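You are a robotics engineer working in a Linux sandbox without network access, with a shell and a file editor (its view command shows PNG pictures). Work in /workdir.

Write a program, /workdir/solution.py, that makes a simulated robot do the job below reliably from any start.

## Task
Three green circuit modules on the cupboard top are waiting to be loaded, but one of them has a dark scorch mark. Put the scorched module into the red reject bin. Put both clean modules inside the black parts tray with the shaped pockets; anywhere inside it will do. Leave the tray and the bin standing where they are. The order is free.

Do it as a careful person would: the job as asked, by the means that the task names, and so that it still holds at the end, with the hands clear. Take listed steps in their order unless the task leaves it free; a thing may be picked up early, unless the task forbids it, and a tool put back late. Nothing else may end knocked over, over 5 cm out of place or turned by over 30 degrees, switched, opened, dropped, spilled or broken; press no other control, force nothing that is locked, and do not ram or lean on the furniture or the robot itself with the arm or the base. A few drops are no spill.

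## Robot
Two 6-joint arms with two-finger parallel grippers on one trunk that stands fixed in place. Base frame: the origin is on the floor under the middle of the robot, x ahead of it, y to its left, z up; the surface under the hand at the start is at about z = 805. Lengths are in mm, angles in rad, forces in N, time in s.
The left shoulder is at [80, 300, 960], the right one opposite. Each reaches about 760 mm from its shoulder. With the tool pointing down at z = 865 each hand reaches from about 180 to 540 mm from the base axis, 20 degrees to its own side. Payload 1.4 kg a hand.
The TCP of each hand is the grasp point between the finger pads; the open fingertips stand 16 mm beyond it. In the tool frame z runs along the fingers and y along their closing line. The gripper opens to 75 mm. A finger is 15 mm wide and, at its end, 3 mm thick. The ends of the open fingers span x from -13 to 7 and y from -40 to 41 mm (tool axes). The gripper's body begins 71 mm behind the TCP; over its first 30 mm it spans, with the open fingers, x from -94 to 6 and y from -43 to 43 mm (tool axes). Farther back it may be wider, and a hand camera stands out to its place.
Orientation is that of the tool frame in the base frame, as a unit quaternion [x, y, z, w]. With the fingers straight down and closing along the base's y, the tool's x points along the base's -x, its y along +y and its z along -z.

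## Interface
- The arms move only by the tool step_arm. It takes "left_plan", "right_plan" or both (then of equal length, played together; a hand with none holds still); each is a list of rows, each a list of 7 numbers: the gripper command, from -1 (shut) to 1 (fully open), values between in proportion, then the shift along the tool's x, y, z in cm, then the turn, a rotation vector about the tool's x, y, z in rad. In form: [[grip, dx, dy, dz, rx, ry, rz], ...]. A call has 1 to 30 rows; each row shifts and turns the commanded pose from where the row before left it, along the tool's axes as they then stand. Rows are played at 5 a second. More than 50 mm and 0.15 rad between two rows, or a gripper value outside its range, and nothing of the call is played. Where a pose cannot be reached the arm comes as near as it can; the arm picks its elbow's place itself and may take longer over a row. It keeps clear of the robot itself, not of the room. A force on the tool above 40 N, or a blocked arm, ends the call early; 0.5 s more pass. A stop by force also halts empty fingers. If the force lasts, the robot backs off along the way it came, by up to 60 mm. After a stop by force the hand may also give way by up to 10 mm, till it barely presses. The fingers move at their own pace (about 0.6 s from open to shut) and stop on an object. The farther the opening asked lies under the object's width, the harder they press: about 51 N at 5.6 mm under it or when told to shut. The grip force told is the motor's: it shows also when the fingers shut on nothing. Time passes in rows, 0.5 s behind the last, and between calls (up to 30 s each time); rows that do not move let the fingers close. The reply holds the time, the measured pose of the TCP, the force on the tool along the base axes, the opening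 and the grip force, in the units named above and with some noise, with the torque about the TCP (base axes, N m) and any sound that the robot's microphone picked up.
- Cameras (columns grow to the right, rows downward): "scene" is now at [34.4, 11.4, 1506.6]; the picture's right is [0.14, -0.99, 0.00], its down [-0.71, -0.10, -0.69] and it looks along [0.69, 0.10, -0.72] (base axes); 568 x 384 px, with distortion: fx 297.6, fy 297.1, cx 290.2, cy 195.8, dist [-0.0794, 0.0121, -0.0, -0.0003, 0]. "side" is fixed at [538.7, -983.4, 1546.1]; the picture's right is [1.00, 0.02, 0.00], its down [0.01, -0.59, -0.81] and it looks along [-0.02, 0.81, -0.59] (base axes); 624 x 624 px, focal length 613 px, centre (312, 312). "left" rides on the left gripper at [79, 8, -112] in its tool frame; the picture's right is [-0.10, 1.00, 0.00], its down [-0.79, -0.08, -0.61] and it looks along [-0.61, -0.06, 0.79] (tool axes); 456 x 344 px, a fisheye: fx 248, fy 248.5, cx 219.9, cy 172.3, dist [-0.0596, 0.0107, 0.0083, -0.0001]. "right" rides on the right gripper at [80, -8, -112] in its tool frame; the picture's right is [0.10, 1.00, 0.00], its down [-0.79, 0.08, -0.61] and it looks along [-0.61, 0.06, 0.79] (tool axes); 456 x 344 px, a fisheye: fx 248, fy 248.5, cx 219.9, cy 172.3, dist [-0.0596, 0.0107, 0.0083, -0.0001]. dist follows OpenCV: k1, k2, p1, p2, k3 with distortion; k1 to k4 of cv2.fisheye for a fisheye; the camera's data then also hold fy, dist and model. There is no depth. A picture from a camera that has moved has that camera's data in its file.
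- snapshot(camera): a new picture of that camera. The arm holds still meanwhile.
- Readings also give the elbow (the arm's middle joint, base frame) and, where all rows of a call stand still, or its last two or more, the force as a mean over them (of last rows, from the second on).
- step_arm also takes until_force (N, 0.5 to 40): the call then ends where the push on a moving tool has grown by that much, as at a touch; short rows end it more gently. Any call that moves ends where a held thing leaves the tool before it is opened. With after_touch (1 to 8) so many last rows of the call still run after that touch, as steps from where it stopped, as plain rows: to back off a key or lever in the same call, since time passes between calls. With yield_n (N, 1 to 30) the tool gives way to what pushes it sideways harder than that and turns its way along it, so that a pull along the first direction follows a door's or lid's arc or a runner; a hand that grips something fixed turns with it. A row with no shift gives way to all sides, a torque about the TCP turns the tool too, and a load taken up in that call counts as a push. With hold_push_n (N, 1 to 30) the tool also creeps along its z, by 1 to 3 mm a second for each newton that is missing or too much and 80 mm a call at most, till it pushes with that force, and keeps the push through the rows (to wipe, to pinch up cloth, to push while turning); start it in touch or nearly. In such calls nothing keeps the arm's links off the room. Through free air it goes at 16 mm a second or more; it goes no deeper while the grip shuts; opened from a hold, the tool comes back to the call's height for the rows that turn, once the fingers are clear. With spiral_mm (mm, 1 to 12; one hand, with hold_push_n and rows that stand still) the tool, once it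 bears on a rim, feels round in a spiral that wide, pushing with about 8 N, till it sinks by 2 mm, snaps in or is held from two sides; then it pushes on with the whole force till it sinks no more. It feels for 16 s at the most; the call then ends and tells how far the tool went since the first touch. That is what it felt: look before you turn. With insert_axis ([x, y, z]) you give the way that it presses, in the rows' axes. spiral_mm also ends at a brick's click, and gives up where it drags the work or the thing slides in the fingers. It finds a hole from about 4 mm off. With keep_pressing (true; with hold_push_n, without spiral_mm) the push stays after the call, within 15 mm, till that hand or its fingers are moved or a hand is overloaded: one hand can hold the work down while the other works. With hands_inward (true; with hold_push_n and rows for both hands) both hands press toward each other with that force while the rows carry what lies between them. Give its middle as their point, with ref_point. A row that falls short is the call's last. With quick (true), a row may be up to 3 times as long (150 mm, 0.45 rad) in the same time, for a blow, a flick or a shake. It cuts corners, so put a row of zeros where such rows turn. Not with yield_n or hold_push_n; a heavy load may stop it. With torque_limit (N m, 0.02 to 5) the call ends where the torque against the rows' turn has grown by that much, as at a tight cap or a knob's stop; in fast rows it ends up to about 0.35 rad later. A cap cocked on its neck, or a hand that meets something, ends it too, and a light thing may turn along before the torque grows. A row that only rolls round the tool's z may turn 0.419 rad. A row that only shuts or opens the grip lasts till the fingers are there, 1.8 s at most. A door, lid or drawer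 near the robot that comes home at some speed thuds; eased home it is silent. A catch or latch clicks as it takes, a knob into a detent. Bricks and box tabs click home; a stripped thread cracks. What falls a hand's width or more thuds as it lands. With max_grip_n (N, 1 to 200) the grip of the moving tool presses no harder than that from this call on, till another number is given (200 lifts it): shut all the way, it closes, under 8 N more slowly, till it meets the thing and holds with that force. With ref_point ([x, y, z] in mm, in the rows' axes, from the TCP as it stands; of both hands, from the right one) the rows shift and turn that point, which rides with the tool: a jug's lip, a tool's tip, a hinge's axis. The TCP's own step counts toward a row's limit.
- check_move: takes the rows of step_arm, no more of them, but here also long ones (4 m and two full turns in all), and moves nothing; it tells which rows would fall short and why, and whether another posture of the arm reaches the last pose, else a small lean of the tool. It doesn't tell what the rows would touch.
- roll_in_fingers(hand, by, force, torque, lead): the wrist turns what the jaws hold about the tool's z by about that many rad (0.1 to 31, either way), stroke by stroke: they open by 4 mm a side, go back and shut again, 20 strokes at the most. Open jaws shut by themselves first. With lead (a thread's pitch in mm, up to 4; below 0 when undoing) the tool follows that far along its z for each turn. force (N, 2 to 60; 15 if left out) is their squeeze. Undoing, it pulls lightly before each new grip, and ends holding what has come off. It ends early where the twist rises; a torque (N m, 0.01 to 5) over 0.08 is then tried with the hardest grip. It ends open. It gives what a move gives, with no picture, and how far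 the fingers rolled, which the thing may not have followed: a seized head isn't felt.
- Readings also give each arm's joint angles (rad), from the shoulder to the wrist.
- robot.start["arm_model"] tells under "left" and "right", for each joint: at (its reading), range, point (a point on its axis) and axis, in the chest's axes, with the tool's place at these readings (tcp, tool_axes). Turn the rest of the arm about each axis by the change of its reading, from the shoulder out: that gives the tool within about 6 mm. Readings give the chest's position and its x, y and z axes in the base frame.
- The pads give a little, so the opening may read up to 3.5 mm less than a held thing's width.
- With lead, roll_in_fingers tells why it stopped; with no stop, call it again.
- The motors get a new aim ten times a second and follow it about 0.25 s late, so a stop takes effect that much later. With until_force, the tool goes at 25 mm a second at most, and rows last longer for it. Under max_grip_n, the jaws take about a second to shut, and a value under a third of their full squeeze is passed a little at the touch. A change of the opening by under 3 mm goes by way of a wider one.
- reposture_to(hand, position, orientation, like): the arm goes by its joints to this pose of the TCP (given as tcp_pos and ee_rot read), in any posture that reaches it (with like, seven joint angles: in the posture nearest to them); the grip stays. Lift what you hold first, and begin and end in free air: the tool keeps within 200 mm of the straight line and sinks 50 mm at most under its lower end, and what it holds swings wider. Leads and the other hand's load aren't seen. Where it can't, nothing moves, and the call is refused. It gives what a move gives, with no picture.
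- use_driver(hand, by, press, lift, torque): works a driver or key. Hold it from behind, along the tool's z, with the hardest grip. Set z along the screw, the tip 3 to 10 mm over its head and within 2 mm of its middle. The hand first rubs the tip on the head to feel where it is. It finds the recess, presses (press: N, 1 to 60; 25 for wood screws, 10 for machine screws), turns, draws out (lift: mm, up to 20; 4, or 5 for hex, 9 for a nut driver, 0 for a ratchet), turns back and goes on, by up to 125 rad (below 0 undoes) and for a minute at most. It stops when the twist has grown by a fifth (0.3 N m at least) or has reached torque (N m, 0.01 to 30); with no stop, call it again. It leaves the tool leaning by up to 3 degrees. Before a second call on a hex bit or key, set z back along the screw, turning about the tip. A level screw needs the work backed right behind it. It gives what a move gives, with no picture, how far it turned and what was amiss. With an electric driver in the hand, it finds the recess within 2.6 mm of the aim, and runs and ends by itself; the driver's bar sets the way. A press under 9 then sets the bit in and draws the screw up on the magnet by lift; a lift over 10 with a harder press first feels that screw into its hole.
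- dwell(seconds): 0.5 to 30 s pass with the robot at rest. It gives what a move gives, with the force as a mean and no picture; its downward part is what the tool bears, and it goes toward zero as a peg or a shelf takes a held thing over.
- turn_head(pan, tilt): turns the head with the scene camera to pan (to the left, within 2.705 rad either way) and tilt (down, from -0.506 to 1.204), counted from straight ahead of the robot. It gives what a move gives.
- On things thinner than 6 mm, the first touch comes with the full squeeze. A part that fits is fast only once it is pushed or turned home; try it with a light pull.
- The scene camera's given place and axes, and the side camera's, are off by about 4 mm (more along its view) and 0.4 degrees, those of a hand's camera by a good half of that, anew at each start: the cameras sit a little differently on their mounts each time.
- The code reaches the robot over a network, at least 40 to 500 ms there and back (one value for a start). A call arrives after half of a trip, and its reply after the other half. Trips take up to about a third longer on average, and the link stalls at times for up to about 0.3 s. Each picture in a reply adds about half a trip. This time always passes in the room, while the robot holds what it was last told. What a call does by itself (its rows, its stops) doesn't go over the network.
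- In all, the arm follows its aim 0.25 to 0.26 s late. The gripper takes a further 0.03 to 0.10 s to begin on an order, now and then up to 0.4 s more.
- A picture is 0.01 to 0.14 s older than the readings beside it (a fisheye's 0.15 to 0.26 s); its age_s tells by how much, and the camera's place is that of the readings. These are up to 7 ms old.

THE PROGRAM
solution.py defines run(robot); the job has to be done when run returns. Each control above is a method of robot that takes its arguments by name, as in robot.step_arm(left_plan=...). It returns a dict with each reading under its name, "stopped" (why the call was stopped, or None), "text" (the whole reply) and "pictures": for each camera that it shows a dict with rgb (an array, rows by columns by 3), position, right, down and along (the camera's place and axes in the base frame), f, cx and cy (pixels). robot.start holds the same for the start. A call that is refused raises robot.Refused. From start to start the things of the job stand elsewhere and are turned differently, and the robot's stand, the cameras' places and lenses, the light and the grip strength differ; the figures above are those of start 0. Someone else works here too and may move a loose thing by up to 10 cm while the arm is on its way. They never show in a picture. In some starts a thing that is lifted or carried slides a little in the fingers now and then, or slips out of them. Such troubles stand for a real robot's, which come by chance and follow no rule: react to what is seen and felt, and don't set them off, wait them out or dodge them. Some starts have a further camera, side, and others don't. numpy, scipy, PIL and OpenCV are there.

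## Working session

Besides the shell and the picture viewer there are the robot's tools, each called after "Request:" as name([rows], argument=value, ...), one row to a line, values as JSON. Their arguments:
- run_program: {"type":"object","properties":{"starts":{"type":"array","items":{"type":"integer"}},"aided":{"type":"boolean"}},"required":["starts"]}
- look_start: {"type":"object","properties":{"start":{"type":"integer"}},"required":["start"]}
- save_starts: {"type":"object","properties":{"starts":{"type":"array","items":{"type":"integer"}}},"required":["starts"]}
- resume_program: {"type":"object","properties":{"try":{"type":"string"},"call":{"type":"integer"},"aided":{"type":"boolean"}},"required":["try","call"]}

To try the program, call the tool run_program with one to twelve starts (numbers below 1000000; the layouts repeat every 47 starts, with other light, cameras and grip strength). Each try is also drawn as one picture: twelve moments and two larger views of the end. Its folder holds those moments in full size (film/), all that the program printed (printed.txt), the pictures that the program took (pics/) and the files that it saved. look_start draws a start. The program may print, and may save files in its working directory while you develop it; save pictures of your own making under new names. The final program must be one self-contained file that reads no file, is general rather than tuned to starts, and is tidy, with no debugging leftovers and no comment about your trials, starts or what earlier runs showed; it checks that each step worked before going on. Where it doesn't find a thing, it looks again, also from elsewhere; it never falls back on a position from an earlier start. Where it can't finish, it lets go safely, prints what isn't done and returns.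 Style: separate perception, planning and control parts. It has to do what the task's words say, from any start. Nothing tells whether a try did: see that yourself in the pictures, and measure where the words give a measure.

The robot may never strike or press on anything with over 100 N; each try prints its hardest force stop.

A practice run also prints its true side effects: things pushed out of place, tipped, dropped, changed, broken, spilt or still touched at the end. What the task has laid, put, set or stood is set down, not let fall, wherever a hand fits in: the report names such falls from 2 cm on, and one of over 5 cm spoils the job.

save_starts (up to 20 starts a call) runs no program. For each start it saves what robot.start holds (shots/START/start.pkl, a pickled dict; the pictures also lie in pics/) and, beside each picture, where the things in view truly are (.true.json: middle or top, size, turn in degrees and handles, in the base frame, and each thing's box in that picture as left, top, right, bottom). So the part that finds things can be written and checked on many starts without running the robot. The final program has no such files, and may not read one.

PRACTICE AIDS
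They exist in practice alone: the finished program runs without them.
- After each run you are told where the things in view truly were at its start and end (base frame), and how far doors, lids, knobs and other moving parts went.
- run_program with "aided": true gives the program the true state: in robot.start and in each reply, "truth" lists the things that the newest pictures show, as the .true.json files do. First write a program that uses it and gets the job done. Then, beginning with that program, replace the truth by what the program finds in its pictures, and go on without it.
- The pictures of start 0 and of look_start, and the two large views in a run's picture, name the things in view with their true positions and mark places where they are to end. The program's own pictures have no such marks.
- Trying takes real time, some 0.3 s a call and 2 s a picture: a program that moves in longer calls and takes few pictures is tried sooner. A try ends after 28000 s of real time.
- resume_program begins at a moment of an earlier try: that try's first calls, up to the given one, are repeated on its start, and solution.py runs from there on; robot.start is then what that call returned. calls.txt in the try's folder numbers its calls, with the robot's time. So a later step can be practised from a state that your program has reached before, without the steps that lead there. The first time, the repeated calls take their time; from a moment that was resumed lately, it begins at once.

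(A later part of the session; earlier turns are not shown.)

```bash
cd /workdir && cat src/d_planning.py
```

```text
# ======================================================================================
# Planning
# ======================================================================================


class Kinematics:
    """Closed-form kinematics of one arm: swing, shoulder, elbow, wrist pitch, wrist yaw, roll.

    The tool truly lies off the pose that the motors report: turned by skew, moved by shift.
    """

    UPPER_ARM, FOREARM, CROOK = 264.0, np.hypot(60, 245), np.arctan2(60, 245)
    WRIST_TO_TCP = np.array([44.0, 0.0, 166.3])
    LOW = np.array([-2.2, -1.2, 0.0, -1.51, -1.3, -2.03])
    HIGH = np.array([2.2, 1.95, 2.75, 1.51, 1.3, 2.03])
    STRETCH = 514.0

    def __init__(self, side):
        self.side = side
        self.foot = np.array([60.0, 300.0 * side, 960.0])
        self.skew, self.shift = np.eye(4), np.zeros(3)

    def to_true(self, reported):
        return shifted(reported @ self.skew, self.shift)

    def to_reported(self, tool):
        return shifted(tool, -self.shift) @ inverse(self.skew)

    def calibrate(self, reported, true):
        self.skew = pose(reported[:3, :3].T @ true[:3, :3], np.zeros(3))
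        self.shift = true[:3, 3] - reported[:3, 3]

    def tool(self, joints):
        swing, shoulder, elbow, pitch, yaw, roll = np.moveaxis(np.asarray(joints, float), -1, 0)
        return self.to_true(
            pose(about("z", swing), self.foot) @ pose(about("y", shoulder), [20, 0, 0])
            @ pose(about("y", elbow), [0, 0, 264]) @ pose(about("y", pitch), [-60, 0, 245])
            @ pose(about("x", yaw) @ about("z", roll), [0, 0, 74])
            @ pose(np.eye(3), self.WRIST_TO_TCP))

    def solve(self, tool):
        """Joint angles for tool poses, and the reserve to the arm's limits (roughly in mm)."""
        tool = self.to_reported(tool)
        axes = tool[..., :3, :3]
        wrist = tool[..., :3, 3] - axes @ self.WRIST_TO_TCP - self.foot
        swing = np.arctan2(wrist[..., 1], wrist[..., 0])
        axes = about("z", -swing) @ axes
        slope = np.arctan2(axes[..., 0, 2], axes[..., 2, 2]) % (2 * np.pi)
        axes = about("y", -slope) @ axes
        yaw = np.arctan2(-axes[..., 1, 2], axes[..., 2, 2])
        roll = np.arctan2(-axes[..., 0, 1], axes[..., 0, 0])
        out = np.hypot(wrist[..., 0], wrist[..., 1]) - 20 - 74 * np.sin(slope)
        up = wrist[..., 2] - 74 * np.cos(slope)
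        span, a, b = np.hypot(out, up), self.UPPER_ARM, self.FOREARM
        held = np.minimum(span, self.STRETCH)
        bend = np.arccos(np.clip((held ** 2 - a ** 2 - b ** 2) / (2 * a * b), -1, 1))
        shoulder = np.arctan2(out, up) - np.arctan2(b * np.sin(bend), a + b * np.cos(bend))
        elbow = bend + self.CROOK
        joints = np.stack([swing, shoulder, elbow, slope - shoulder - elbow, yaw, roll], -1)
        room = np.minimum(joints - self.LOW, self.HIGH - joints).min(-1)
        return np.clip(joints, self.LOW, self.HIGH), np.minimum(self.STRETCH - span, 100 * room)

    def joints(self, tool):
        return self.solve(tool)[0]

    def reserve(self, tool):
        return self.solve(tool)[1]

    def nearest(self, tool):
        """The poses themselves where they are in reach, else close ones that are."""
        return self.tool(self.joints(tool))

    def bearing(self, points):
        return np.arctan2(points[..., 1] - self.foot[1], points[..., 0] - self.foot[0])

    def distance(self, points):
        return np.linalg.norm(points[..., :2] - self.foot[:2], axis=-1)

    def rest_pose(self):
        return self.tool([1.0 * self.side, -0.2, 1.65, 1.3, 0, 0])

    def skeleton(self, tool):
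        """Places of the shoulder, the elbow and the wrist."""
        swing, shoulder, elbow = self.joints(tool)[:3]
        links = [[20, 0, 0], about("y", shoulder) @ [0, 0, 264],
                 about("y", shoulder + elbow) @ [-60, 0, 245]]
        return apply(pose(about("z", swing), self.foot), np.cumsum(links, 0))

    def ascent(self, tool, height, points, step=15.0):
        """Poses from the tool's upward, with the lowest of its points rising plumb.

        The hand tips outward about that point as far as it must to stay in reach.
        """
        placed = apply(tool, points)
        pivot = pose(about("z", self.joints(tool)[0]), placed[placed[:, 2].argmin()])
        tips = pose(about("y", -np.arange(0, 0.9, 0.01)), np.zeros(3))
        heights = np.linspace(0, height, int(np.ceil(abs(height) / step)) + 1)
        options = raised((pivot @ tips @ inverse(pivot) @ tool)[None], heights[:, None])
        reserve = np.minimum(self.reserve(options), min(3, self.reserve(tool) - 1e-6))
        return options[np.arange(len(heights)), reserve.argmax(1)]


def hand_points(opening):
    """Points on the fingers, and with some room to spare on the body, wrist and camera."""
    rings = [cut[[0, 1, 3, 2]] for side in (-1, 1)
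             for cut in finger_outline(opening, side).reshape(-1, 4, 3)]
    rings += [prism(rectangle(-98, 8, -50, 50), z) for z in (-68, -84, -100)]
    wrist = [prism(disc(-44, 0, radius), z)
             for z, radius in ((-120, 38), (-140, 38), (-160, 38), (-190, 50), (-240, 55))]
    stalk = [prism([(x, -12), (x, 12)], -112) for x in range(0, 70, 16)]
    camera = [prism(disc(88, 0, radius) * [1, 1.25], -124 + z)
              for z, radius in ((-26, 11), (-11, 26), (11, 26), (26, 11))]
    return np.concatenate([along_edges(ring) for ring in rings] + wrist + stalk + camera)


class Terrain:
    """Height map of what stands on the cupboard, widened by a range of safety margins."""

    CELL, CORNER, CELLS = 2.0, np.array([0.0, -900.0]), (550, 900)
    WIDEST = 30

    def __init__(self, things):
        solids = [apply(frame, box_corners(box)) for frame, boxes in things for box in boxes]
        plan = np.zeros(self.CELLS[::-1], np.uint8)
        for corners in sorted(solids, key=lambda solid: solid[:, 2].max()):
            fill(plan, (corners[:, :2] - self.CORNER) / self.CELL, corners[:, 2].max() - TABLE_Z)
        self.heights = np.array([
            cv2.dilate(plan, cv2.getStructuringElement(cv2.MORPH_ELLIPSE, (size, size)))
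            for size in range(1, self.WIDEST + 2, 2)])

    def headroom(self, frames, points, margin):
        """How far the points of each frame can sink while keeping the margin to the sides."""
        placed = apply(frames, points)
        x, y = (((placed[..., i] - self.CORNER[i]) / self.CELL + 0.5).astype(int)
                .clip(0, self.CELLS[i] - 1) for i in (0, 1))
        layer = np.round(np.asarray(margin) / self.CELL).astype(int)[..., None]
        return (placed[..., 2] - self.heights[layer, y, x]).min(-1) - TABLE_Z


@dataclass
class Scene:
    bin: np.ndarray
    tray: np.ndarray
    waiting: list        # modules that are not yet where they belong
    loaded: list         # modules in the tray
    ground: np.ndarray   # points known to lie on the cupboard top

    def terrain(self, without=None):
        modules = [(module.pose, MODULE_BOXES) for module in self.waiting + self.loaded
                   if module is not without]
        return Terrain([(self.bin, (BIN_BOTTOM, *BIN_WALLS)),
                        (self.tray, (TRAY_BODY, *TRAY_WALLS)), *modules])

    def inland(self, points):
        """How far the points lie inside the part of the cupboard top that is known."""
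        sides = ConvexHull(self.ground[:, :2]).equations
        return -(points[..., :2] @ sides[:, :2].T + sides[:, 2]).max(-1)


def make_scene(bin_pose, tray, modules, earlier):
    """The scene as it has been seen. What an earlier one knew of the cupboard top is kept."""
    loaded = [module for module in modules if not module.scorched
              and within(tray, TRAY_INSIDE + 12, apply(module.pose, MODULE_POINTS)).all()]
    waiting = [module for module in modules if module not in loaded]
    ground = [apply(bin_pose, box_corners(BIN_BOTTOM)), apply(tray, 0.8 * box_corners(TRAY_BODY))]
    ground += [apply(module.pose, MODULE_POINTS) for module in waiting if module.on_table]
    ground += [earlier.ground] if earlier else []
    return Scene(bin_pose, tray, waiting, loaded, np.concatenate(ground))


def pointing(azimuth, lean, roll):
    """Tool axes that lean from straight down toward the azimuth."""
    return about("z", azimuth) @ about("y", np.pi - lean) @ about("z", roll)


@dataclass(eq=False)
class Grasp:
    tool: np.ndarray     # pose of the tool in the module's frame
    width: float         # of what the fingers hold
    cost: float
    risk: float          # further cost of carrying the module high in it

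    def __post_init__(self):
        self.opening = min(self.width + 30, FULL_OPENING)     # to come with
        self.parting = self.width + 13                        # to leave with
        self.points = hand_points(self.opening)
        self.face_down = bool(self.tool[2, 2] > 0)


def make_grasps():
    """Grips of the connector's flanks or ends, and of the tab from behind, leaning variously.

    The flanks hold best, since the module's weight can't twist them out of the fingers.
    Held at its very edge, a module reaches deepest into the bin.
    """
    leans = np.radians([-25, -12, 0, 12, 24, 34, 42])
    # Side of the board, quarter turns, place of the fingertips, leans, width, cost, risk.
    kinds = ((1, (0, 2), (-13, 44.5, 11.5), leans, 15.6, 0, 0),
             (1, (2,), (-23, 44.5, 11.5), leans[:4], 15.6, 5, 0),
             (1, (2,), (-31, 44.5, 11.5), leans[:4], 15.6, 11, 0),
             (1, (1, 3), (-16, 44.5, 11.5), leans, 45.5, 8, 45),
             (1, (1,), (-16, 49, 11.5), leans[1:3], 45.5, 20, 45),
             (-1, (1, 3), (-16, 43, 17), leans[1:], 53.4, 0, 0),
             (-1, (1,), (-16, 50, 17), leans[1:3], 53.4, 10, 0))
    grasps = []
    for side, quarters, tips, angles, width, cost, risk in kinds:
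        for quarter, lean in product(quarters, angles):
            axes = np.diag([side, 1, side]) @ pointing(quarter * np.pi / 2, lean, 0)
            position = np.array(tips) - 16 * axes[:, 2] + [0, 0, 6 * side * abs(np.sin(lean))]
            position[:2] += 4 * axes[:2, 2]
            grasps.append(Grasp(pose(axes, position), width, cost + 24 * lean ** 2, risk))
    return grasps


GRASPS = make_grasps()
CLEARANCE = 34.0
DETOUR_COST = 22.0


def access_cost(kinematics, grasp, frames, terrain):
    """Cost of having the hand at a grasp on a module at each of the poses (inf: it can't)."""
    tools = frames @ grasp.tool
    reserve = np.minimum(kinematics.reserve(tools), kinematics.reserve(raised(tools, 25)) + 4)
    cost = np.where(reserve > 6, 0.6 * (22 - reserve).clip(0), np.inf)
    close = np.flatnonzero(np.isfinite(cost))
    for margin, penalty in ((22, 3), (14, 10), (8, np.inf)):
        close = close[terrain.headroom(tools[close], grasp.points, margin) < -1]
        cost[close] += penalty
    return cost


def evolve(cost_of, low, high, rounds):
    """Random search with refinement for the least cost within bounds: (cost, values)."""
    random, span = np.random.default_rng(0), np.subtract(high, low)
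    values = random.uniform(low, high, (150 * rounds, len(low)))
    cost = cost_of(values)
    for spread in np.geomspace(0.14, 0.012, rounds):
        keep = np.argsort(cost)[:16]
        young = np.repeat(values[keep], 16, 0)
        young = np.clip(young + random.normal(0, spread, young.shape) * span, low, high)
        values, cost = np.r_[values[keep], young], np.r_[cost[keep], cost_of(young)]
    return cost.min(), values[cost.argmin()]


def place_in_bin(kinematics, grasp, held, scene, terrain, effort=1):
    """Cost and tool pose for setting the module on the bin's floor, as flat as reach allows.

    Above all, the module must reach the floor before the hand comes down on the rim.
    """
    load, middle = apply(held, MODULE_POINTS), apply(held, MODULE_MIDDLE)
    hand, floor = hand_points(grasp.parting), TABLE_Z + BIN_FLOOR

    def tools_for(values):
        x, y, azimuth, lean, roll = values.T[:5]
        spot = apply(scene.bin, np.stack([x, y, np.zeros(len(x))], -1))
        axes = pointing(kinematics.bearing(spot) + azimuth, lean, roll)
        tools = pose(axes, spot - axes @ middle)
        return raised(tools, floor - apply(tools, load)[..., 2].min(-1))

    def cost_of(values):
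        tools, margin = tools_for(values), values[:, 5]
        spare = terrain.headroom(tools, hand, 8)
        overlap = ((-terrain.headroom(tools, load, margin)).clip(0)
                   + (-6 - terrain.headroom(tools, hand, margin)).clip(0))
        topple = apply(tools, middle[None])[:, 0, 2] - MODULE_MIDDLE[2] - floor
        sideways = (np.abs(tools[:, 2, 1]) - 0.45).clip(0)
        return (0.8 * (13 - spare).clip(0) ** 1.7 + 4 * overlap + 0.4 * topple + 130 * sideways
                + 0.2 * (22 - margin) ** 2 + 8 * (3 - kinematics.reserve(tools)).clip(0))

    cost, values = evolve(cost_of, (-55, -95, -0.8, -0.1, -2, 8), (55, 95, 0.8, 1.5, 2, 22),
                          8 * effort)
    return (cost if cost < 200 else np.inf), tools_for(values[None])[0]


def place_in_tray(kinematics, grasp, held, scene, terrain, effort=1):
    """Cost and tool pose for laying the module on the tray's deck.

    Askew to the pockets, it bridges them and lies flat.
    """
    random = np.random.default_rng(0)
    x, y, yaw = random.uniform((-125, -115, -np.pi), (125, 115, np.pi), (700 * effort, 3)).T
    local = standing(x, y, TRAY_DECK, yaw) @ (FACE_DOWN if grasp.face_down else FACE_UP)
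    inset = (TRAY_INSIDE - np.abs(apply(local, MODULE_POINTS)[..., :2]).max(1)).min(-1)
    frames = scene.tray @ local
    cost = 0.4 * (45 - inset).clip(0) + 8 * np.cos(2 * yaw) ** 2
    cost += 0.01 * kinematics.distance(frames[:, :3, 3])
    fits = (inset > 20) & (terrain.headroom(frames, MODULE_POINTS, 18) > -1)
    if not fits.any():
        return np.inf, None
    frames, hold = frames[fits], replace(grasp, tool=inverse(held))
    cost = cost[fits] + access_cost(kinematics, hold, frames, terrain)
    cost += 6 * (terrain.headroom(frames, MODULE_POINTS, 30) < -1)
    return cost.min(), frames[cost.argmin()] @ hold.tool


@dataclass
class Transfer:
    """Pick a module up and put it in its container, or (with a stage) back on the cupboard."""
    cost: float
    module: Module
    hand: str
    grasp: Grasp
    stage: np.ndarray

    @property
    def method(self):
        return self.hand, self.grasp

    @property
    def into_bin(self):
        return self.module.scorched and self.stage is None


@dataclass
class Slide:
    """Draw a module over the cupboard top, with the fingertips hooked behind it or on top of it."""
    cost: float
    module: Module
    hand: str
    hooked: bool
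    tool: np.ndarray     # in the module's frame
    shift: np.ndarray
    press: float         # how far under the touch the hand aims

    @property
    def method(self):
        return self.hand, self.hooked


def placer_for(module):
    return place_in_bin if module.scorched else place_in_tray


class Planner:
    """Finds the next step for one module.

    For each hand and grasp it knows the cost of the rest of the way: straight to the container,
    or by one or two stages, where the module is set down to be gripped anew or by the other hand.
    """

    HEADINGS = about("z", np.radians(np.arange(0, 360, 15)))[..., 0]
    SHIFTS = np.multiply.outer([50, 80, 110, 140, 170], HEADINGS)

    def __init__(self, arms, scene, module, setbacks):
        self.arms, self.scene, self.module, self.setbacks = arms, scene, module, setbacks
        self.terrain = scene.terrain(without=module)
        self.holds = [(hand, grasp) for hand, grasp in product(arms, GRASPS)
                      if grasp.face_down == module.face_down]
        direct = np.array([grasp.risk + placer_for(module)(
            arms[hand], grasp, inverse(grasp.tool), scene, self.terrain)[0]
            for hand, grasp in self.holds])
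        gripping = np.array([hold[1].cost + 9 * setbacks[hold] ** 2 for hold in self.holds])
        stages = self.free_stages()
        access = self.access(shifted(stages, (12, 0, 0)))     # with some reach to spare
        detour = DETOUR_COST + 0.02 * np.linalg.norm(stages[:, :3, 3] - module.pose[:3, 3], axis=1)
        self.onward = gripping + direct
        for _ in range(2):
            options = np.c_[direct, access + detour + (access + self.onward[:, None]).min(0)]
            self.onward = gripping + options.min(1)
        self.stages = [stages[choice - 1] if choice else None for choice in options.argmin(1)]

    def free_stages(self):
        low, high = self.scene.ground.min(0), self.scene.ground.max(0)
        x, y, yaw = np.random.default_rng(0).uniform(
            (*low[:2], -np.pi), (min(high[0], 620), high[1], np.pi), (5000, 3)).T
        stages = standing(x, y, TABLE_Z, yaw) @ (FACE_DOWN if self.module.face_down else FACE_UP)
        stages = stages[self.scene.inland(stages[:, :3, 3]) > 45]
        return stages[self.terrain.headroom(stages, MODULE_POINTS, 24) > -1][:500]

    def access(self, frames):
        return np.array([access_cost(self.arms[hand], grasp, frames, self.terrain)
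                         for hand, grasp in self.holds])

    def costs_from(self, frames):
        """The cost of the whole way, for each hand and grasp and from each of the poses."""
        return self.access(frames) + self.onward[:, None]

    def transfer(self):
        costs = self.costs_from(self.module.pose[None])[:, 0]
        best = costs.argmin()
        return Transfer(costs[best], self.module, *self.holds[best], self.stages[best])

    def slide(self):
        """The best way to draw a module that can't be gripped to where there is reach and room."""
        start, shifts = self.module.pose, self.SHIFTS.reshape(-1, 3)
        ends = start[:3, 3] + shifts
        prospects = np.mean([self.costs_from(pose(about("z", turn) @ start[:3, :3], ends))
                             .min(0).clip(0, 200) for turn in (-0.8, -0.3, 0, 0.3, 0.8)], 0)
        away = np.min([kinematics.distance(ends) for kinematics in self.arms.values()], 0)
        costs = 0.3 * prospects + 0.1 * (away - 520).clip(0) + 0.05 * np.linalg.norm(shifts, axis=1)
        if self.module.steep:     # it is to tip over, best onto its back, and needs room for that
            lengths = np.linalg.norm(shifts, axis=1)
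            faceward = shifts @ start[:3, 2] / lengths
            costs += np.where(lengths > 60, 15 * faceward + 80 * (1 - np.abs(faceward)), np.inf)
        costs[self.scene.inland(ends) < 55] = np.inf
        for share, margin in ((0.2, 0), (0.4, 8), (0.6, 14), (0.8, 18), (1.0, 22)):
            on_the_way = shifted(start, share * shifts + (0, 0, 6))
            costs[self.terrain.headroom(on_the_way, MODULE_POINTS, margin) < 0] = np.inf
        for tolerance in (12, 40):
            good = np.where(costs < costs.min() + tolerance, costs, np.inf)
            best = min((self.slide_by(hand, hooked, good.reshape(self.SHIFTS.shape[:2]))
                        for hand, hooked in product(self.arms, {True, self.module.steep})),
                       key=lambda slide: slide.cost)
            if np.isfinite(best.cost):
                break
        return best

    def slide_by(self, hand, hooked, shift_costs):
        kinematics, frame, points = self.arms[hand], self.module.pose, hand_points(0)
        tips, body = points[points[:, 2] > 15], points[points[:, 2] < -60]
        relief = Terrain([(frame, MODULE_BOXES if hooked else [CONNECTOR])])
        middle, failures = apply(frame, MODULE_MIDDLE), self.setbacks[hand, hooked]
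        if self.module.steep and failures < 2:
            middle[2], firmness = middle[2] + 14 - 15 * failures, 0
        else:
            middle[2] = TABLE_Z + 2 if hooked else middle[2] + 6
            firmness = (0.04 if hooked else 0.07) + 0.02 * min(failures, 2)

        def moves_for(values):
            choice = tuple(values[:, :2].T.round().astype(int))
            behind, aside, azimuth, lean, roll = values[:, 2:].T
            ahead = self.HEADINGS[choice[1]]
            across = np.cross(ahead, (0, 0, 1))
            axes = pointing(kinematics.bearing(middle) + azimuth, lean, roll)
            lowest = np.einsum("nij,nj->ni", axes, tips[(axes[:, 2] @ tips.T).argmin(1)])
            tools = pose(axes, middle - behind[:, None] * ahead + aside[:, None] * across - lowest)
            if not hooked:
                fouled = (-relief.headroom(tools, points, 10)).clip(0)
                return tools, choice, fouled
            faults = (-relief.headroom(tools, tips, 10)).clip(0)
            tools = raised(tools, (-relief.headroom(tools, points, 6)).clip(0))
            for offset in (-8, 8):
                catching = shifted(tools, 30 * ahead + offset * across)
                faults += (5 + relief.headroom(catching, [FINGERTIPS], 0)).clip(0)
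            return tools, choice, faults

        def cost_of(values):
            tools, choice, faults = moves_for(values)
            behind, aside, azimuth, lean = values[:, 2:6].T
            way = shifted(tools, np.multiply.outer(np.linspace(0, 1, 5), self.SHIFTS[choice]))
            reserve = kinematics.reserve(way).min(0)
            faults += (6 - reserve).clip(0)
            faults += (-self.terrain.headroom(way, points, 14).min(0)).clip(0)
            room = self.terrain.headroom(way, body, 20).min(0)
            return (1000 * (faults > 0) + 10 * faults + shift_costs[choice]
                    + 0.6 * (25 - reserve).clip(0) + 0.5 * (35 - room).clip(0, 35)
                    + 0.3 * np.hypot(aside, 0 if hooked else behind) + 15 * lean + 5 * azimuth ** 2)

        least, most, wide = (25, 95, 40) if hooked else (-20, 20, 18)
        cost, values = evolve(cost_of, (-0.4, -0.4, least, -wide, -0.7, 0, -1.9),
                              (4.4, 23.4, most, wide, 0.7, 1.15, 1.9), 20)
        tools, choice, _ = moves_for(values[None])
        cost = cost + 30 * failures + (0 if hooked else 25) if cost < 1000 else np.inf
        return Slide(cost, self.module, hand, hooked, inverse(frame) @ tools[0],
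                     self.SHIFTS[choice][0], firmness * kinematics.distance(middle))


def plan_step(arms, scene, setbacks, fumbled):
    """The next thing to do. Fallen modules come first, then the near ones.

    A fallen module is first drawn into the open if it stands on edge, or if the hand has just
    fumbled with it.
    """
    planners = []
    for module in sorted(scene.waiting, key=lambda module: (module.on_table, module.pose[0, 3])):
        planners.append(Planner(arms, scene, module, setbacks))
        ways = [Planner.slide] if module.steep or fumbled and not module.on_table else []
        for way in (*ways, Planner.transfer):
            step = way(planners[-1])
            if np.isfinite(step.cost):
                return step
    return next((step for step in map(Planner.slide, planners) if np.isfinite(step.cost)), None)


def plan_lookout(kinematics, spot, terrain):
    """Cost and tool pose for looking down on a spot with the hand's camera."""
    points = hand_points(FULL_OPENING)

    def cost_of(joints):
        tools = kinematics.tool(joints)
        ray = spot - apply(tools, [HAND_CAMERA])[:, 0]
        ray /= np.linalg.norm(ray, axis=1, keepdims=True)
        aside = np.arccos(np.einsum("ni,ni->n", ray, tools[:, :3, :3] @ CLEAR_SIGHT))
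        beyond = kinematics.distance(apply(tools, points)).max(-1) - kinematics.distance(spot)
        return (300 * (aside - 0.2).clip(0) + 100 * np.arccos(-ray[:, 2]) + beyond.clip(0)
                + 3 * (70 - terrain.headroom(tools, points, 30)).clip(0)
                + (TABLE_Z + 170 - tools[:, 2, 3]).clip(0))

    side = kinematics.bearing(spot)
    cost, joints = evolve(cost_of, (side - 0.4, 0, 0.6, -1.3, -1.1, -1.9),
                          (side + 0.4, 1.3, 2.0, 1.3, 1.1, 1.9), 10)
    return cost, kinematics.tool(joints)


def sidestep(frame, terrain):
    """A small shift that takes a module out from under a rim before it is lifted."""
    shifts = np.concatenate([prism(disc(0, 0, radius), 0) for radius in (0, 8, 16)])
    frames = shifted(frame, shifts)
    room = sum(terrain.headroom(frames, MODULE_POINTS, margin) > -1 for margin in range(0, 12, 2))
    return shifts[room.argmax()]


def entry_height(kinematics, tool, points, terrain, least):
    """From how high the points must come down to a tool pose, past the walls round it."""
    for height in np.arange(least, 200, 10):
        if terrain.headroom(kinematics.ascent(tool, height, points)[-1], points, 30) > CLEARANCE:
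            break
    return height


def plan_route(kinematics, start, goal, points, terrain):
    """The lowest way up, across and down that keeps the points well clear of everything."""
    lifts = (0, 25, 50, 80, 110, 145, 190)
    ups, downs = ({lift: kinematics.ascent(end, lift, points) for lift in lifts}
                  for end in (start, goal))
    best = (-np.inf, None)
    for up, down in sorted(product(lifts, lifts), key=lambda pair: np.hypot(*pair)):
        a, b = kinematics.joints(ups[up][-1]), kinematics.joints(downs[down][-1])
        across = kinematics.tool(np.linspace(a, b, 40))
        room = terrain.headroom(across, points, 24).min()
        if room > best[0]:
            rows = max(np.abs(b - a).max() / 0.09, gap(across[0], across[-1])[0] / 25)
            across = kinematics.tool(np.linspace(a, b, int(rows) + 2))
            best = (room, np.concatenate([ups[up][1:], across[1:], downs[down][::-1][1:]]))
        if room > CLEARANCE:
            break
    return best[1]
```

```bash
cd /workdir && cat src/f_job.py
```

```text
# ======================================================================================
# The job
# ======================================================================================


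class Job:
    """Look at the whole scene, do the one step that it calls for, and look again."""

    GAZES = ((0.0, 0.9), (-0.35, 0.85), (0.35, 0.85), (0.0, 1.1))
    LOOKOUTS = prism([(620, 130), (620, 430), (620, -130), (620, -430)], TABLE_Z)
    MOST_STEPS = 24

    def __init__(self, robot):
        self.robot = robot
        self.arms = {name: Arm(robot, name) for name in ("left", "right")}
        self.scene = None
        self.bin_used = False         # whether a module has been seen in the bin
        self.setbacks = Counter()     # failures by hand and method
        self.fumbled = False          # whether the last step failed to fetch a fallen module

    def look(self, camera="scene"):
        view = View(self.robot.snapshot(camera=camera)["pictures"][camera])
        view.hide([solid for arm in self.arms.values() for solid in arm.solids()], 2)
        return view

    def head_views(self):
        for pan, tilt in self.GAZES:
            self.robot.turn_head(pan=pan, tilt=tilt)
            yield self.look()

    def view_from_above(self, spot):
        """A picture of a spot from the hand's camera that can best be held over it."""
        terrain = self.scene.terrain()
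        _, tool, arm = min(((*plan_lookout(arm.kinematics, spot, terrain), arm)
                            for arm in self.arms.values()), key=lambda option: option[0])
        self.park(but=arm)
        arm.opening = FULL_OPENING
        arm.travel(tool, terrain)
        return arm.look()

    def further_views(self):
        yield self.view_from_above(self.scene.bin[:3, 3])
        self.park()
        yield from self.head_views()
        if "side" in self.robot.start["pictures"]:
            yield self.look("side")
        yield from map(self.view_from_above, self.LOOKOUTS)

    def find_containers(self):
        """The poses of the bin and the tray, and the picture that shows them."""
        for view in self.head_views():
            shapes = bin_in(view), tray_in(view)
            frames = [shape.find() for shape in shapes]
            if all(shape.overlap(frame) > 0.7 for shape, frame in zip(shapes, frames)):
                return *frames, view
        raise Trouble("the bin and the tray are not both to be seen")

    def survey(self, handled=None):
        """Look, from as many places as it takes, till all three modules are accounted for."""
        self.park()
        bin_pose, tray, first = self.find_containers()
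        earlier = self.scene.waiting + self.scene.loaded if self.scene else []
        found, untouched = [], [module for module in earlier if module is not handled]
        for view in chain([first], self.further_views()):
            self.bin_used |= bin_holds_module(view, bin_pose)
            found = find_modules(view, tray, found, 3 - self.bin_used)
            self.bin_used &= len(found) < 3
            self.scene = make_scene(bin_pose, tray, label(found, untouched, handled), self.scene)
            if len(found) + self.bin_used == 3:
                break
        self.park()

    def track_containers(self):
        """Whether the bin or the tray has been moved; the scene is brought up to date."""
        view, scene = next(self.head_views()), self.scene
        before = [scene.bin, scene.tray]
        scene.bin, scene.tray = bin_in(view).track(scene.bin), tray_in(view).track(scene.tray)
        return not np.array_equal(before, [scene.bin, scene.tray])

    def carry(self, arm, step):
        """Bring the held module over its place. Returns the tool's target and height over it."""
        for _ in range(4):
            terrain = self.scene.terrain(without=step.module)
            if step.stage is None:
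                cost, target = placer_for(step.module)(arm.kinematics, step.grasp, arm.held,
                                                       self.scene, terrain, effort=3)
                if not np.isfinite(cost):
                    raise Trouble("there is no way to set the module down as it is held")
            else:
                target = step.stage @ inverse(arm.held)
            height = entry_height(arm.kinematics, target, arm.points, terrain,
                                  BIN_RIM + 10 if step.into_bin else 35)
            arm.travel(arm.above(target, height), terrain)
            moved = self.track_containers()
            if check_hold(arm, step.module, step.grasp) < 6 and not moved:
                return target, height
        raise Trouble("the module keeps shifting in the fingers")

    def transfer(self, arm, step):
        pick(arm, step.module, step.grasp, self.scene)
        target, height = self.carry(arm, step)
        if arm.lower(target, height) > 30:
            arm.lift(height)
            raise Trouble("something is in the way of the module")
        release(arm, step.grasp.parting, height + 10)
        if step.into_bin:
            view = self.view_from_above(self.scene.bin[:3, 3])
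            self.bin_used = bin_holds_module(view, self.scene.bin)

    def attempt(self, step):
        """Do a step and look at the outcome. A method that fails is less readily chosen again."""
        arm, failed = self.arms[step.hand], False
        try:
            if isinstance(step, Slide):
                slide(arm, step, self.scene)
            else:
                self.transfer(arm, step)
        except Trouble as trouble:
            print(f"Looking again: {trouble}.")
            failed = True
            if isinstance(step, Slide):
                insist(arm.lift, 60)
            else:
                insist(let_go, arm, step.module, step.grasp, self.scene)
        self.survey(step.module)
        unmoved = any(np.dot(gap(module.pose, step.module.pose), (1, 50)) < 20
                      for module in self.scene.waiting)
        self.setbacks[step.method] += failed or unmoved
        self.fumbled = failed and isinstance(step, Transfer) and not step.module.on_table

    def park(self, but=None):
        terrain = self.scene.terrain() if self.scene else Terrain([])
        for arm in self.arms.values():
            if arm is not but:
                insist(arm.park, terrain)

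    def work(self):
        for arm in self.arms.values():
            insist(arm.lift, max(TABLE_Z + BIN_RIM + 70 - arm.tool[2, 3], 10))
        self.survey()
        for _ in range(self.MOST_STEPS):
            step = plan_step({name: arm.kinematics for name, arm in self.arms.items()},
                             self.scene, self.setbacks, self.fumbled)
            if step is None:
                break
            self.attempt(step)

    def left_undone(self):
        waiting, loaded = (self.scene.waiting, self.scene.loaded) if self.scene else ([], [])
        undone = []
        if not self.bin_used or any(module.scorched for module in waiting):
            undone.append("the scorched module is not seen in the reject bin")
        if len(loaded) < 2:
            undone.append(f"{len(loaded)} of the 2 clean modules seen in the tray")
        return undone


def run(robot):
    job = Job(robot)
    try:
        job.work()
    except Trouble as trouble:
        print(f"Stopped: {trouble}.")
        with suppress(Trouble):
            job.park()
    undone = job.left_undone()
    print(f"Not done: {'; '.join(undone)}." if undone else "All three modules are sorted.")
```

```bash
cd /workdir && cat src/e_control.py; cat dev/t22.py; cat dev/lg.sh; cat dev/near.sh; cat build.sh; cat dev/tail.py
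```

```text
# ======================================================================================
# Control
# ======================================================================================

SEAT = 7.0     # how far over its grasp the hand is set right before it goes down


class Trouble(Exception):
    """A step did not work out."""


def insist(action, *arguments):
    """Do something that can be begun anew from wherever it was stopped, three times at most."""
    for _ in range(2):
        with suppress(Trouble):
            return action(*arguments)
    return action(*arguments)


class Arm:
    """One arm. Rows are relative to the commanded pose, so that pose is tracked here."""

    def __init__(self, robot, name):
        self.robot, self.name = robot, name
        self.kinematics = Kinematics(1 if name == "left" else -1)
        self.reading = robot.start
        self.command = self.reported
        self.opening = FULL_OPENING
        self.held = None      # pose of the held module in the tool frame
        self.leeway = 28.0    # how far to the side the hand may truly be from its reading

    @property
    def reported(self):
        return pose(Rotation.from_quat(self.reading[f"{self.name}_ee_rot"]).as_matrix(),
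                    self.reading[f"{self.name}_tcp_pos"])

    @property
    def tool(self):
        return self.kinematics.to_true(self.reported)

    @property
    def aim(self):
        return self.kinematics.to_true(self.command)

    @property
    def lead(self):
        """How far the commanded pose lies ahead of the tool."""
        return self.command[:3, 3] - self.reported[:3, 3]

    @property
    def width(self):
        return self.reading[f"{self.name}_width"]

    @property
    def points(self):
        """Points on the hand and on what it holds, in the tool frame."""
        load = [] if self.held is None else [apply(self.held, MODULE_POINTS)]
        return np.concatenate([hand_points(self.opening), *load])

    def hand_solids(self):
        solids = [finger_outline(self.width, side) for side in (-1, 1)] + [box_corners(PALM)]
        return [apply(self.tool, solid) for solid in solids]

    def load_solids(self):
        if self.held is None:
            return []
        return [apply(self.tool @ self.held, box_corners(box)) for box in MODULE_BOXES]

    def solids(self):
        """Convex solids round the whole arm and its load."""
        cube = box_corners((-1, 1) * 3)
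        palm, stalk, camera = apply(self.tool, [(-44, 0, -115), (0, 0, -112), (88, 0, -124)])
        shoulder, elbow, wrist = self.kinematics.skeleton(self.tool)
        links = ((shoulder, elbow, 45), (elbow, wrist, 42), (wrist, palm, 38), (stalk, camera, 20))
        return ([np.r_[a + size * cube, b + size * cube] for a, b, size in links]
                + self.hand_solids() + self.load_solids())

    def look(self):
        """A picture from the hand's camera once the arm is at rest, with the hand masked out."""
        self.reading = self.robot.dwell(seconds=0.5)
        view = View(self.robot.snapshot(camera=self.name)["pictures"][self.name])
        view.pose = self.tool @ inverse(self.reported) @ view.pose
        view.hide(self.hand_solids(), 5)
        return view

    def follow(self, path):
        """Play the poses as rows; it is trouble if the arm stops on the way."""
        commands = self.kinematics.to_reported(self.kinematics.nearest(np.asarray(path)))
        commands = np.concatenate([line(a, b, 45, 0.14)
                                   for a, b in zip([self.command, *commands], commands)])
        grip = 2 * self.opening / FULL_OPENING - 1
        for first in range(0, len(commands), 30):
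            batch = np.array([self.command, *commands[first:first + 30]])
            steps = inverse(batch[:-1]) @ batch[1:]
            rows = np.c_[np.full(len(steps), grip), steps[:, :3, 3] / 10,
                         to_vector(steps[:, :3, :3])]
            try:
                self.reading = self.robot.step_arm(**{f"{self.name}_plan": rows.tolist()})
            except self.robot.Refused as refusal:
                raise Trouble(f"a move of the {self.name} arm was refused: {refusal}") from None
            self.command = batch[-1]
            if self.reading["stopped"]:
                way = np.concatenate([line(a, b, 1, 0.01) for a, b in zip(batch, batch[1:])])
                self.command = min(way, key=lambda at: np.dot(gap(at, self.reported), (1, 50)))
                if "now the measured one" in self.reading["stopped"]:
                    self.command = self.reported
                raise Trouble(f"the {self.name} arm stopped: {self.reading['stopped']}")

    def set_opening(self, opening):
        self.opening = opening
        self.follow([self.aim] * 2)

    def travel(self, goal, terrain):
        self.follow(plan_route(self.kinematics, self.aim, goal, self.points, terrain))

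    def above(self, tool, height):
        return self.kinematics.ascent(tool, height, self.points)[-1]

    def lift(self, height):
        self.follow(self.kinematics.ascent(self.aim, height, self.points)[1:])

    def settle(self, target):
        """Go straight to the target, and make up for what the soft joints fall short."""
        if gap(self.tool, target)[0] > 8:
            self.follow(line(self.aim, shifted(target, (0.6 * self.lead).clip(-5, 5)), 12))
        for _ in range(3):
            short = target[:3, 3] - self.tool[:3, 3]
            if np.linalg.norm(short) < 2 or gap(self.aim, target)[0] > 14:
                break
            self.follow([shifted(self.aim, 0.8 * short.clip(-8, 8))])

    def lower(self, target, height):
        """Come down on the target from that height, and go on till something bears the hand.

        Returns how far over the target the hand has ended.
        """
        path = np.r_[self.kinematics.ascent(target, height, self.points, 6)[::-1],
                     self.kinematics.ascent(target, -60, self.points, 6)[1:]]
        done, levels, lead = 0, {0: self.tool[2, 3]}, self.lead * [1, 1, 0] / 2
        while done < len(path) - 1:
            rows = 4 if self.tool[2, 3] - target[2, 3] > 25 and self.lead[2] > -12 else 2
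            self.follow(shifted(path[done + 1:done + 1 + rows], lead))
            done += rows
            levels[done] = self.tool[2, 3]
            earlier = max((row for row in levels if row <= done - 4), default=None)
            stalled = earlier is not None and levels[earlier] - levels[done] < 7
            if self.lead[2] < (-5 if stalled else -18):
                break
            lead = ((lead + self.lead * [1, 1, 0]) / 2).clip(-7, 7)
        if self.lead[2] < -14:     # ease off to a light push
            self.follow([raised(self.aim, -self.lead[2] - 12)])
        return self.tool[2, 3] - target[2, 3]

    def park(self, terrain):
        """Go to the rest pose, clear of the cupboard and of the head's view."""
        rest = self.kinematics.rest_pose()
        if gap(self.aim, rest)[0] < 1:
            return
        self.travel(rest, terrain)
        self.command = self.kinematics.to_reported(rest)
        with suppress(self.robot.Refused):
            self.reading = self.robot.reposture_to(
                hand=self.name, position=self.command[:3, 3].tolist(),
                orientation=Rotation.from_matrix(self.command[:3, :3]).as_quat().tolist(),
                like=list(self.reading[f"{self.name}_joint angles"]))


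def sight(arm, module, search=False):
    """Find a module with the hand's camera.

    One that lies flat on the cupboard top has a well known pose, and so shows where the hand
    truly is. Of any other it is the pose that is corrected.
    """
    seen = find_again(arm.look(), module, search)
    tool = module.pose @ inverse(seen.pose) @ arm.tool
    expected, leeway = (arm.reported, arm.leeway) if search else (arm.tool, 14)
    aside, angle = np.linalg.norm((tool - expected)[:2, 3]), gap(expected, tool)[1]
    if seen.match < FAIR_MATCH or module.on_table and (aside > leeway or angle > 0.26):
        arm.leeway += 4
        raise Trouble("the module is not where it was seen")
    if module.on_table:
        arm.kinematics.calibrate(arm.reported, tool)
    else:
        module.pose = seen.pose


def check_hold(arm, module, grasp):
    """See how the module sits in the fingers. Returns how far it has slid."""
    seen = find_in_fingers(arm.look(), arm.tool, arm.held, module.scorched)
    if abs(arm.width - grasp.width) > 2.5 or seen.match < FAINT_MATCH:
        raise Trouble("the module is not in the fingers as it should be")
    before, arm.held = arm.held, inverse(arm.tool) @ seen.pose
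    return np.abs(apply(before, MODULE_POINTS) - apply(arm.held, MODULE_POINTS)).max()


def pick(arm, module, grasp, scene):
    def upward():
        return module.pose[:3, 2] * (-1 if module.face_down else 1)

    def target(height=0):
        """The tool's pose at a height over where it is set right, square to the board."""
        over = shifted(module.pose @ grasp.tool, (SEAT + height) * upward())
        return arm.above(raised(over, -height), height)

    arm.opening = grasp.opening
    arm.travel(target(55), scene.terrain())
    sight(arm, module, search=True)
    if arm.kinematics.reserve(target()) < 0:
        raise Trouble("the module is out of reach for this grasp")
    arm.follow(line(arm.aim, target(22), 12))
    sight(arm, module)
    arm.settle(target())
    sight(arm, module)
    if gap(arm.tool, target())[0] > 3:
        arm.settle(target())
    if gap(arm.tool, target())[0] > 8:
        raise Trouble("the fingers did not get round the module")

    # Nearly shut, the fingers go down till their tips stand on the board.
    arm.set_opening(grasp.width + 6)
    sink = SEAT + (8 if module.on_table else 2)
    arm.follow(line(arm.aim, shifted(arm.aim, -sink * upward()), 4))
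    arm.set_opening(0)
    if arm.width > grasp.width + 2.5:     # a tip has gone past the board's edge
        arm.set_opening(grasp.opening)
        arm.lift(30 + sink)
        arm.settle(target(2))
        arm.set_opening(0)
    if abs(arm.width - grasp.width) > 2.5:
        raise Trouble("the fingers did not shut on the module as planned")
    arm.held = inverse(grasp.tool)
    aside = sidestep(module.pose, scene.terrain(without=module))
    arm.follow(line(arm.aim, raised(shifted(arm.aim, aside), sink + 12), 10))
    arm.lift(28)
    check_hold(arm, module, grasp)
    if apply(arm.held @ grasp.tool, FINGERTIPS)[2] - FINGERTIPS[2] > 10:
        raise Trouble("the module hangs too far out of the fingers")


def release(arm, opening, height):
    """Open the fingers, draw them off the module along their length, and rise."""
    arm.set_opening(opening)
    arm.held = None
    back = raised(arm.tool, 10)
    with suppress(Trouble):     # the next way is planned from wherever the empty hand has stopped
        arm.follow([back, *line(back, back @ pose(np.eye(3), [0, 0, -16]), 8)])
        arm.lift(height)


def let_go(arm, module, grasp, scene):
    """Give up a transfer. A module that is still in the fingers is set down where it was."""
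    if arm.held is not None:
        arm.set_opening(0)
        if arm.width > 8:
            target = module.pose @ inverse(arm.held)
            arm.travel(arm.above(target, 35), scene.terrain(without=module))
            arm.lower(target, 35)
    release(arm, grasp.opening, 40)


def slide(arm, step, scene):
    target = step.module.pose @ step.tool
    arm.opening = 0
    arm.travel(arm.above(target, 50), scene.terrain())
    if step.module.on_table:
        sight(arm, step.module, search=True)
    arm.settle(arm.above(target, 6))
    arm.follow(line(arm.aim, raised(arm.aim, -step.press), 6))
    pull = step.shift * (1 + 25 / np.linalg.norm(step.shift))
    arm.follow(line(arm.aim, shifted(arm.aim, pull), 8))
    arm.lift(step.press + 45)


from lib import *
import sys
arms={'l':Kinematics(1),'r':Kinematics(-1)}
def mk(q,x,lean):
    lean=np.radians(lean);axes = about("z", q * np.pi / 2) @ about("y", np.pi - lean)
    p = np.array((x,44.5,11.5)) - 16 * axes[:, 2] + [0, 0, 6 * abs(np.sin(lean))];p[:2] += 4 * axes[:2, 2]
    return Grasp(pose(axes,p),15.5,0,0)
for s in map(int,sys.argv[1:]):
    sc=true_scene(load(s)[1]);m=[m for m in sc.waiting if m.scorched][0];sc.waiting=[m];ter=sc.terrain(m)
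    h=min(arms,key=lambda h:arms[h].distance(sc.bin[:3,3]));k=arms[h];o=f'{s} {h} d{k.distance(sc.bin[:3,3]):.0f}'
    if k.distance(sc.bin[:3,3])<660: continue
    for x in (-13,-19,-25,-31):
        R=[]
        for l in (-25,-12,0,12):
            g=mk(2,x,l);c,T=place_in_bin(k,g,inverse(g.tool),sc,ter,2);P=T@inverse(g.tool)
            R.append((c,f' | l{l} ${c:.0f} sp{ter.headroom(T,hand_points(g.parting),8):.0f} t{np.degrees(np.arccos(P[2,2])):.0f} z{apply(P,[0,0,15])[2]:.0f}'))
        o+=min(R)[1]
    print(o,flush=True)
#!/bin/sh
for r in "$@"; do echo "== $r"; grep -E "PLAN|TROUBLE|lower over|INBIN|MOVED|SOUND|REFUSED|let go|REACH" $r/log.txt | grep -v "in pick the module is not\|in transfer the\|INBIN True False" | sed -E 's/ +/ /g; s/\[ /[/g; s/([0-9])\.[0-9]?([] ,])/\1\2/g; s/PLAN (Transfer )?//; s/the module is //' | cut -c1-150; done
#!/bin/sh
for r in "$@"; do
 grep "lower over" $r/log.txt | awk '{for(i=1;i<=NF;i++) if($i=="tilt" && $(i+1)>12) print}' | sed -E "s/([0-9])\.[0-9]*/\1/g; s/ +/ /g; s|^|${r##*start} |" | cut -c1-140
 grep -E "align|TROUBLE in sight" $r/log.txt | grep -B1 "TROUBLE in sight" | grep align | sed -E 's/ +/ /g; s/^/    sight /'
 grep -E "PLAN Slide" $r/log.txt | sed -E 's/([0-9])\.[0-9]*/\1/g; s/ +/ /g; s/^/    /' | cut -c1-90
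done
#!/bin/sh
cd /workdir
if [ "$1" = dev ]; then cat src/*.py dev/tail.py > solution.py; else cat src/*.py > solution.py; fi
python3 -c "import ast;ast.parse(open('solution.py').read())"


# ---- DEV HOOKS ----
np.set_printoptions(precision=1,suppress=True,linewidth=200)
_log=open('log.txt','w');_R=[None];_n=[0]
def L(*a): print(f'[{_n[0]}]',*a,file=_log,flush=True)
def six(T): return np.r_[T[:3,3],np.degrees(to_vector(T[:3,:3]))]
def xyy(T): return np.r_[T[:3,3],np.degrees(yaw_of(T))]
def gname(g):
    i=GRASPS.index(g);k=np.searchsorted([7,14,18,22,29,36,38,44,50],i,'right')
    return f"{'pinch pinch2 pinchM pinchE endA endB deep tabA tabB tabE'.split()[k]}{np.degrees(np.arcsin(g.tool[2,0]*np.sign(g.tool[2,2]))):+.0f}"
def _truth(near,name='module'):
    if 'truth' not in _R[0].start: return None
    th=[]
    for c in ('scene',)+(('side',) if 'side' in _R[0].start['pictures'] else ()): th+=_R[0].snapshot(camera=c)['truth']
    th=[t for t in th if name in t['name']]
    if not th: return None
    t=min(th,key=lambda t:np.linalg.norm(np.array(t['centre'])-near));return t['centre'],t['yaw'],t['tilt'],t['foot_top_z']
def hook(owner,name,after):
    f=owner[name] if isinstance(owner,dict) else getattr(owner,name)
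    def g(*a,**k):
        try: r=f(*a,**k)
        except Trouble as e: L('TROUBLE in',name,e);raise
        after(r,*a,**k);return r
    if isinstance(owner,dict): owner[name]=g
    else: setattr(owner,name,g)
G=globals()
def _al(r,view,start,slack,*a,**k):
    if view.fisheye and len(a)<3: L('  align',f'm{r.match:.2f} s{r.seen:.2f}',six(inverse(start)@r.pose))
hook(G,'align_module',_al)
hook(G,'sight',lambda r,arm,*a,**k:L('sight shift',arm.kinematics.shift,'skew',six(arm.kinematics.skew)[3:]))
hook(G,'check_hold',lambda r,arm,*a:L('hold slid',r,'w',arm.width))
hook(Arm,'settle',lambda r,arm,t,*a:L('  settle err',arm.tool[:3,3]-t[:3,3],'ang %.1f'%np.degrees(gap(arm.tool,t)[1]),'lead',arm.aim[:3,3]-t[:3,3],'res %.0f'%arm.kinematics.reserve(arm.aim)))
def _fo(r,arm,path):
    if 'out of reach' in arm.reading['text']: L('REACH',arm.reading['text'][:200].replace('\n',' '))
    L('    move',len(path),arm.tool[:3,3],'lag',arm.tool[:3,3]-arm.aim[:3,3],'F',arm.reading[arm.name+'_contact_force'],'w',arm.width)
hook(Arm,'follow',_fo)
def _lo(r,arm,t,*a):
    P=arm.tool@arm.held;c=apply(P,[0,0,15])
    L('lower over',r,'pred',c,'yaw %.0f tilt %.0f low %.0f'%(np.degrees(yaw_of(P)),np.degrees(np.arccos(P[2,2])),apply(P,MODULE_POINTS)[:,2].min()),'true',_truth(c))
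hook(Arm,'lower',_lo)
_J=[None]
hook(G,'bin_holds_module',lambda r,v,*a:(r or v.fisheye) and L('INBIN',r,v.fisheye))
hook(Job,'track_containers',lambda r,*a:r and L('CONTAINER MOVED'))
hook(G,'let_go',lambda r,*a:L('let go'))
hook(G,'pick',lambda r,*a:None)
hook(Job,'transfer',lambda r,*a:None)
hook(Job,'find_containers',lambda r,*a:L('containers %.2f %.2f'%(bin_in(r[2]).overlap(r[0]),tray_in(r[2]).overlap(r[1]))))
hook(G,'find_in_fingers',lambda r,v,t,h,s:L('  fingers m%.2f'%r.match,six(inverse(t)@r.pose@inverse(h))))
def _ps(st,*a):
    if st is None: L('PLAN none');return
    L('PLAN',type(st).__name__,st.hand,'S' if st.module.scorched else 'c',xyy(st.module.pose),'$%.0f'%st.cost,*((gname(st.grasp),None if st.stage is None else xyy(st.stage)) if isinstance(st,Transfer) else (st.shift,'hook' if st.hooked else 'press',(st.module.pose@st.tool)[2,:3]*100,apply(st.tool,[0,0,16]))))
hook(G,'plan_step',_ps)
def _sv(r,job,*a):
    _J[0]=job;s=job.scene;L('SURVEY bin',xyy(s.bin),'tray',xyy(s.tray))
    for k,ms in (('wait',s.waiting),('load',s.loaded)):
        for m in ms:L('  ',k,xyy(m.pose),f'm{m.match:.2f} s{m.seen:.2f} sh{m.shade:.2f} t{np.degrees(np.arccos(min(1,m.pose[2,2]))):.0f}')
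hook(Job,'survey',_sv)
class _Count:
    def __init__(s,r): s._r=r
    def __getattr__(s,n):
        f=getattr(s._r,n)
        if n in('start','Refused'): return f
        def g(**k):
            _n[0]+=1
            try: r=f(**k)
            except s._r.Refused as e: L('REFUSED',n,e);raise
            for l in r.get('text','').split('\n'):
                if 'sound' in l or 'heard' in l: L('SOUND',l)
            return r
        return g
_run=run
def run(robot):
    _R[0]=_Count(robot);_run(_R[0])
```

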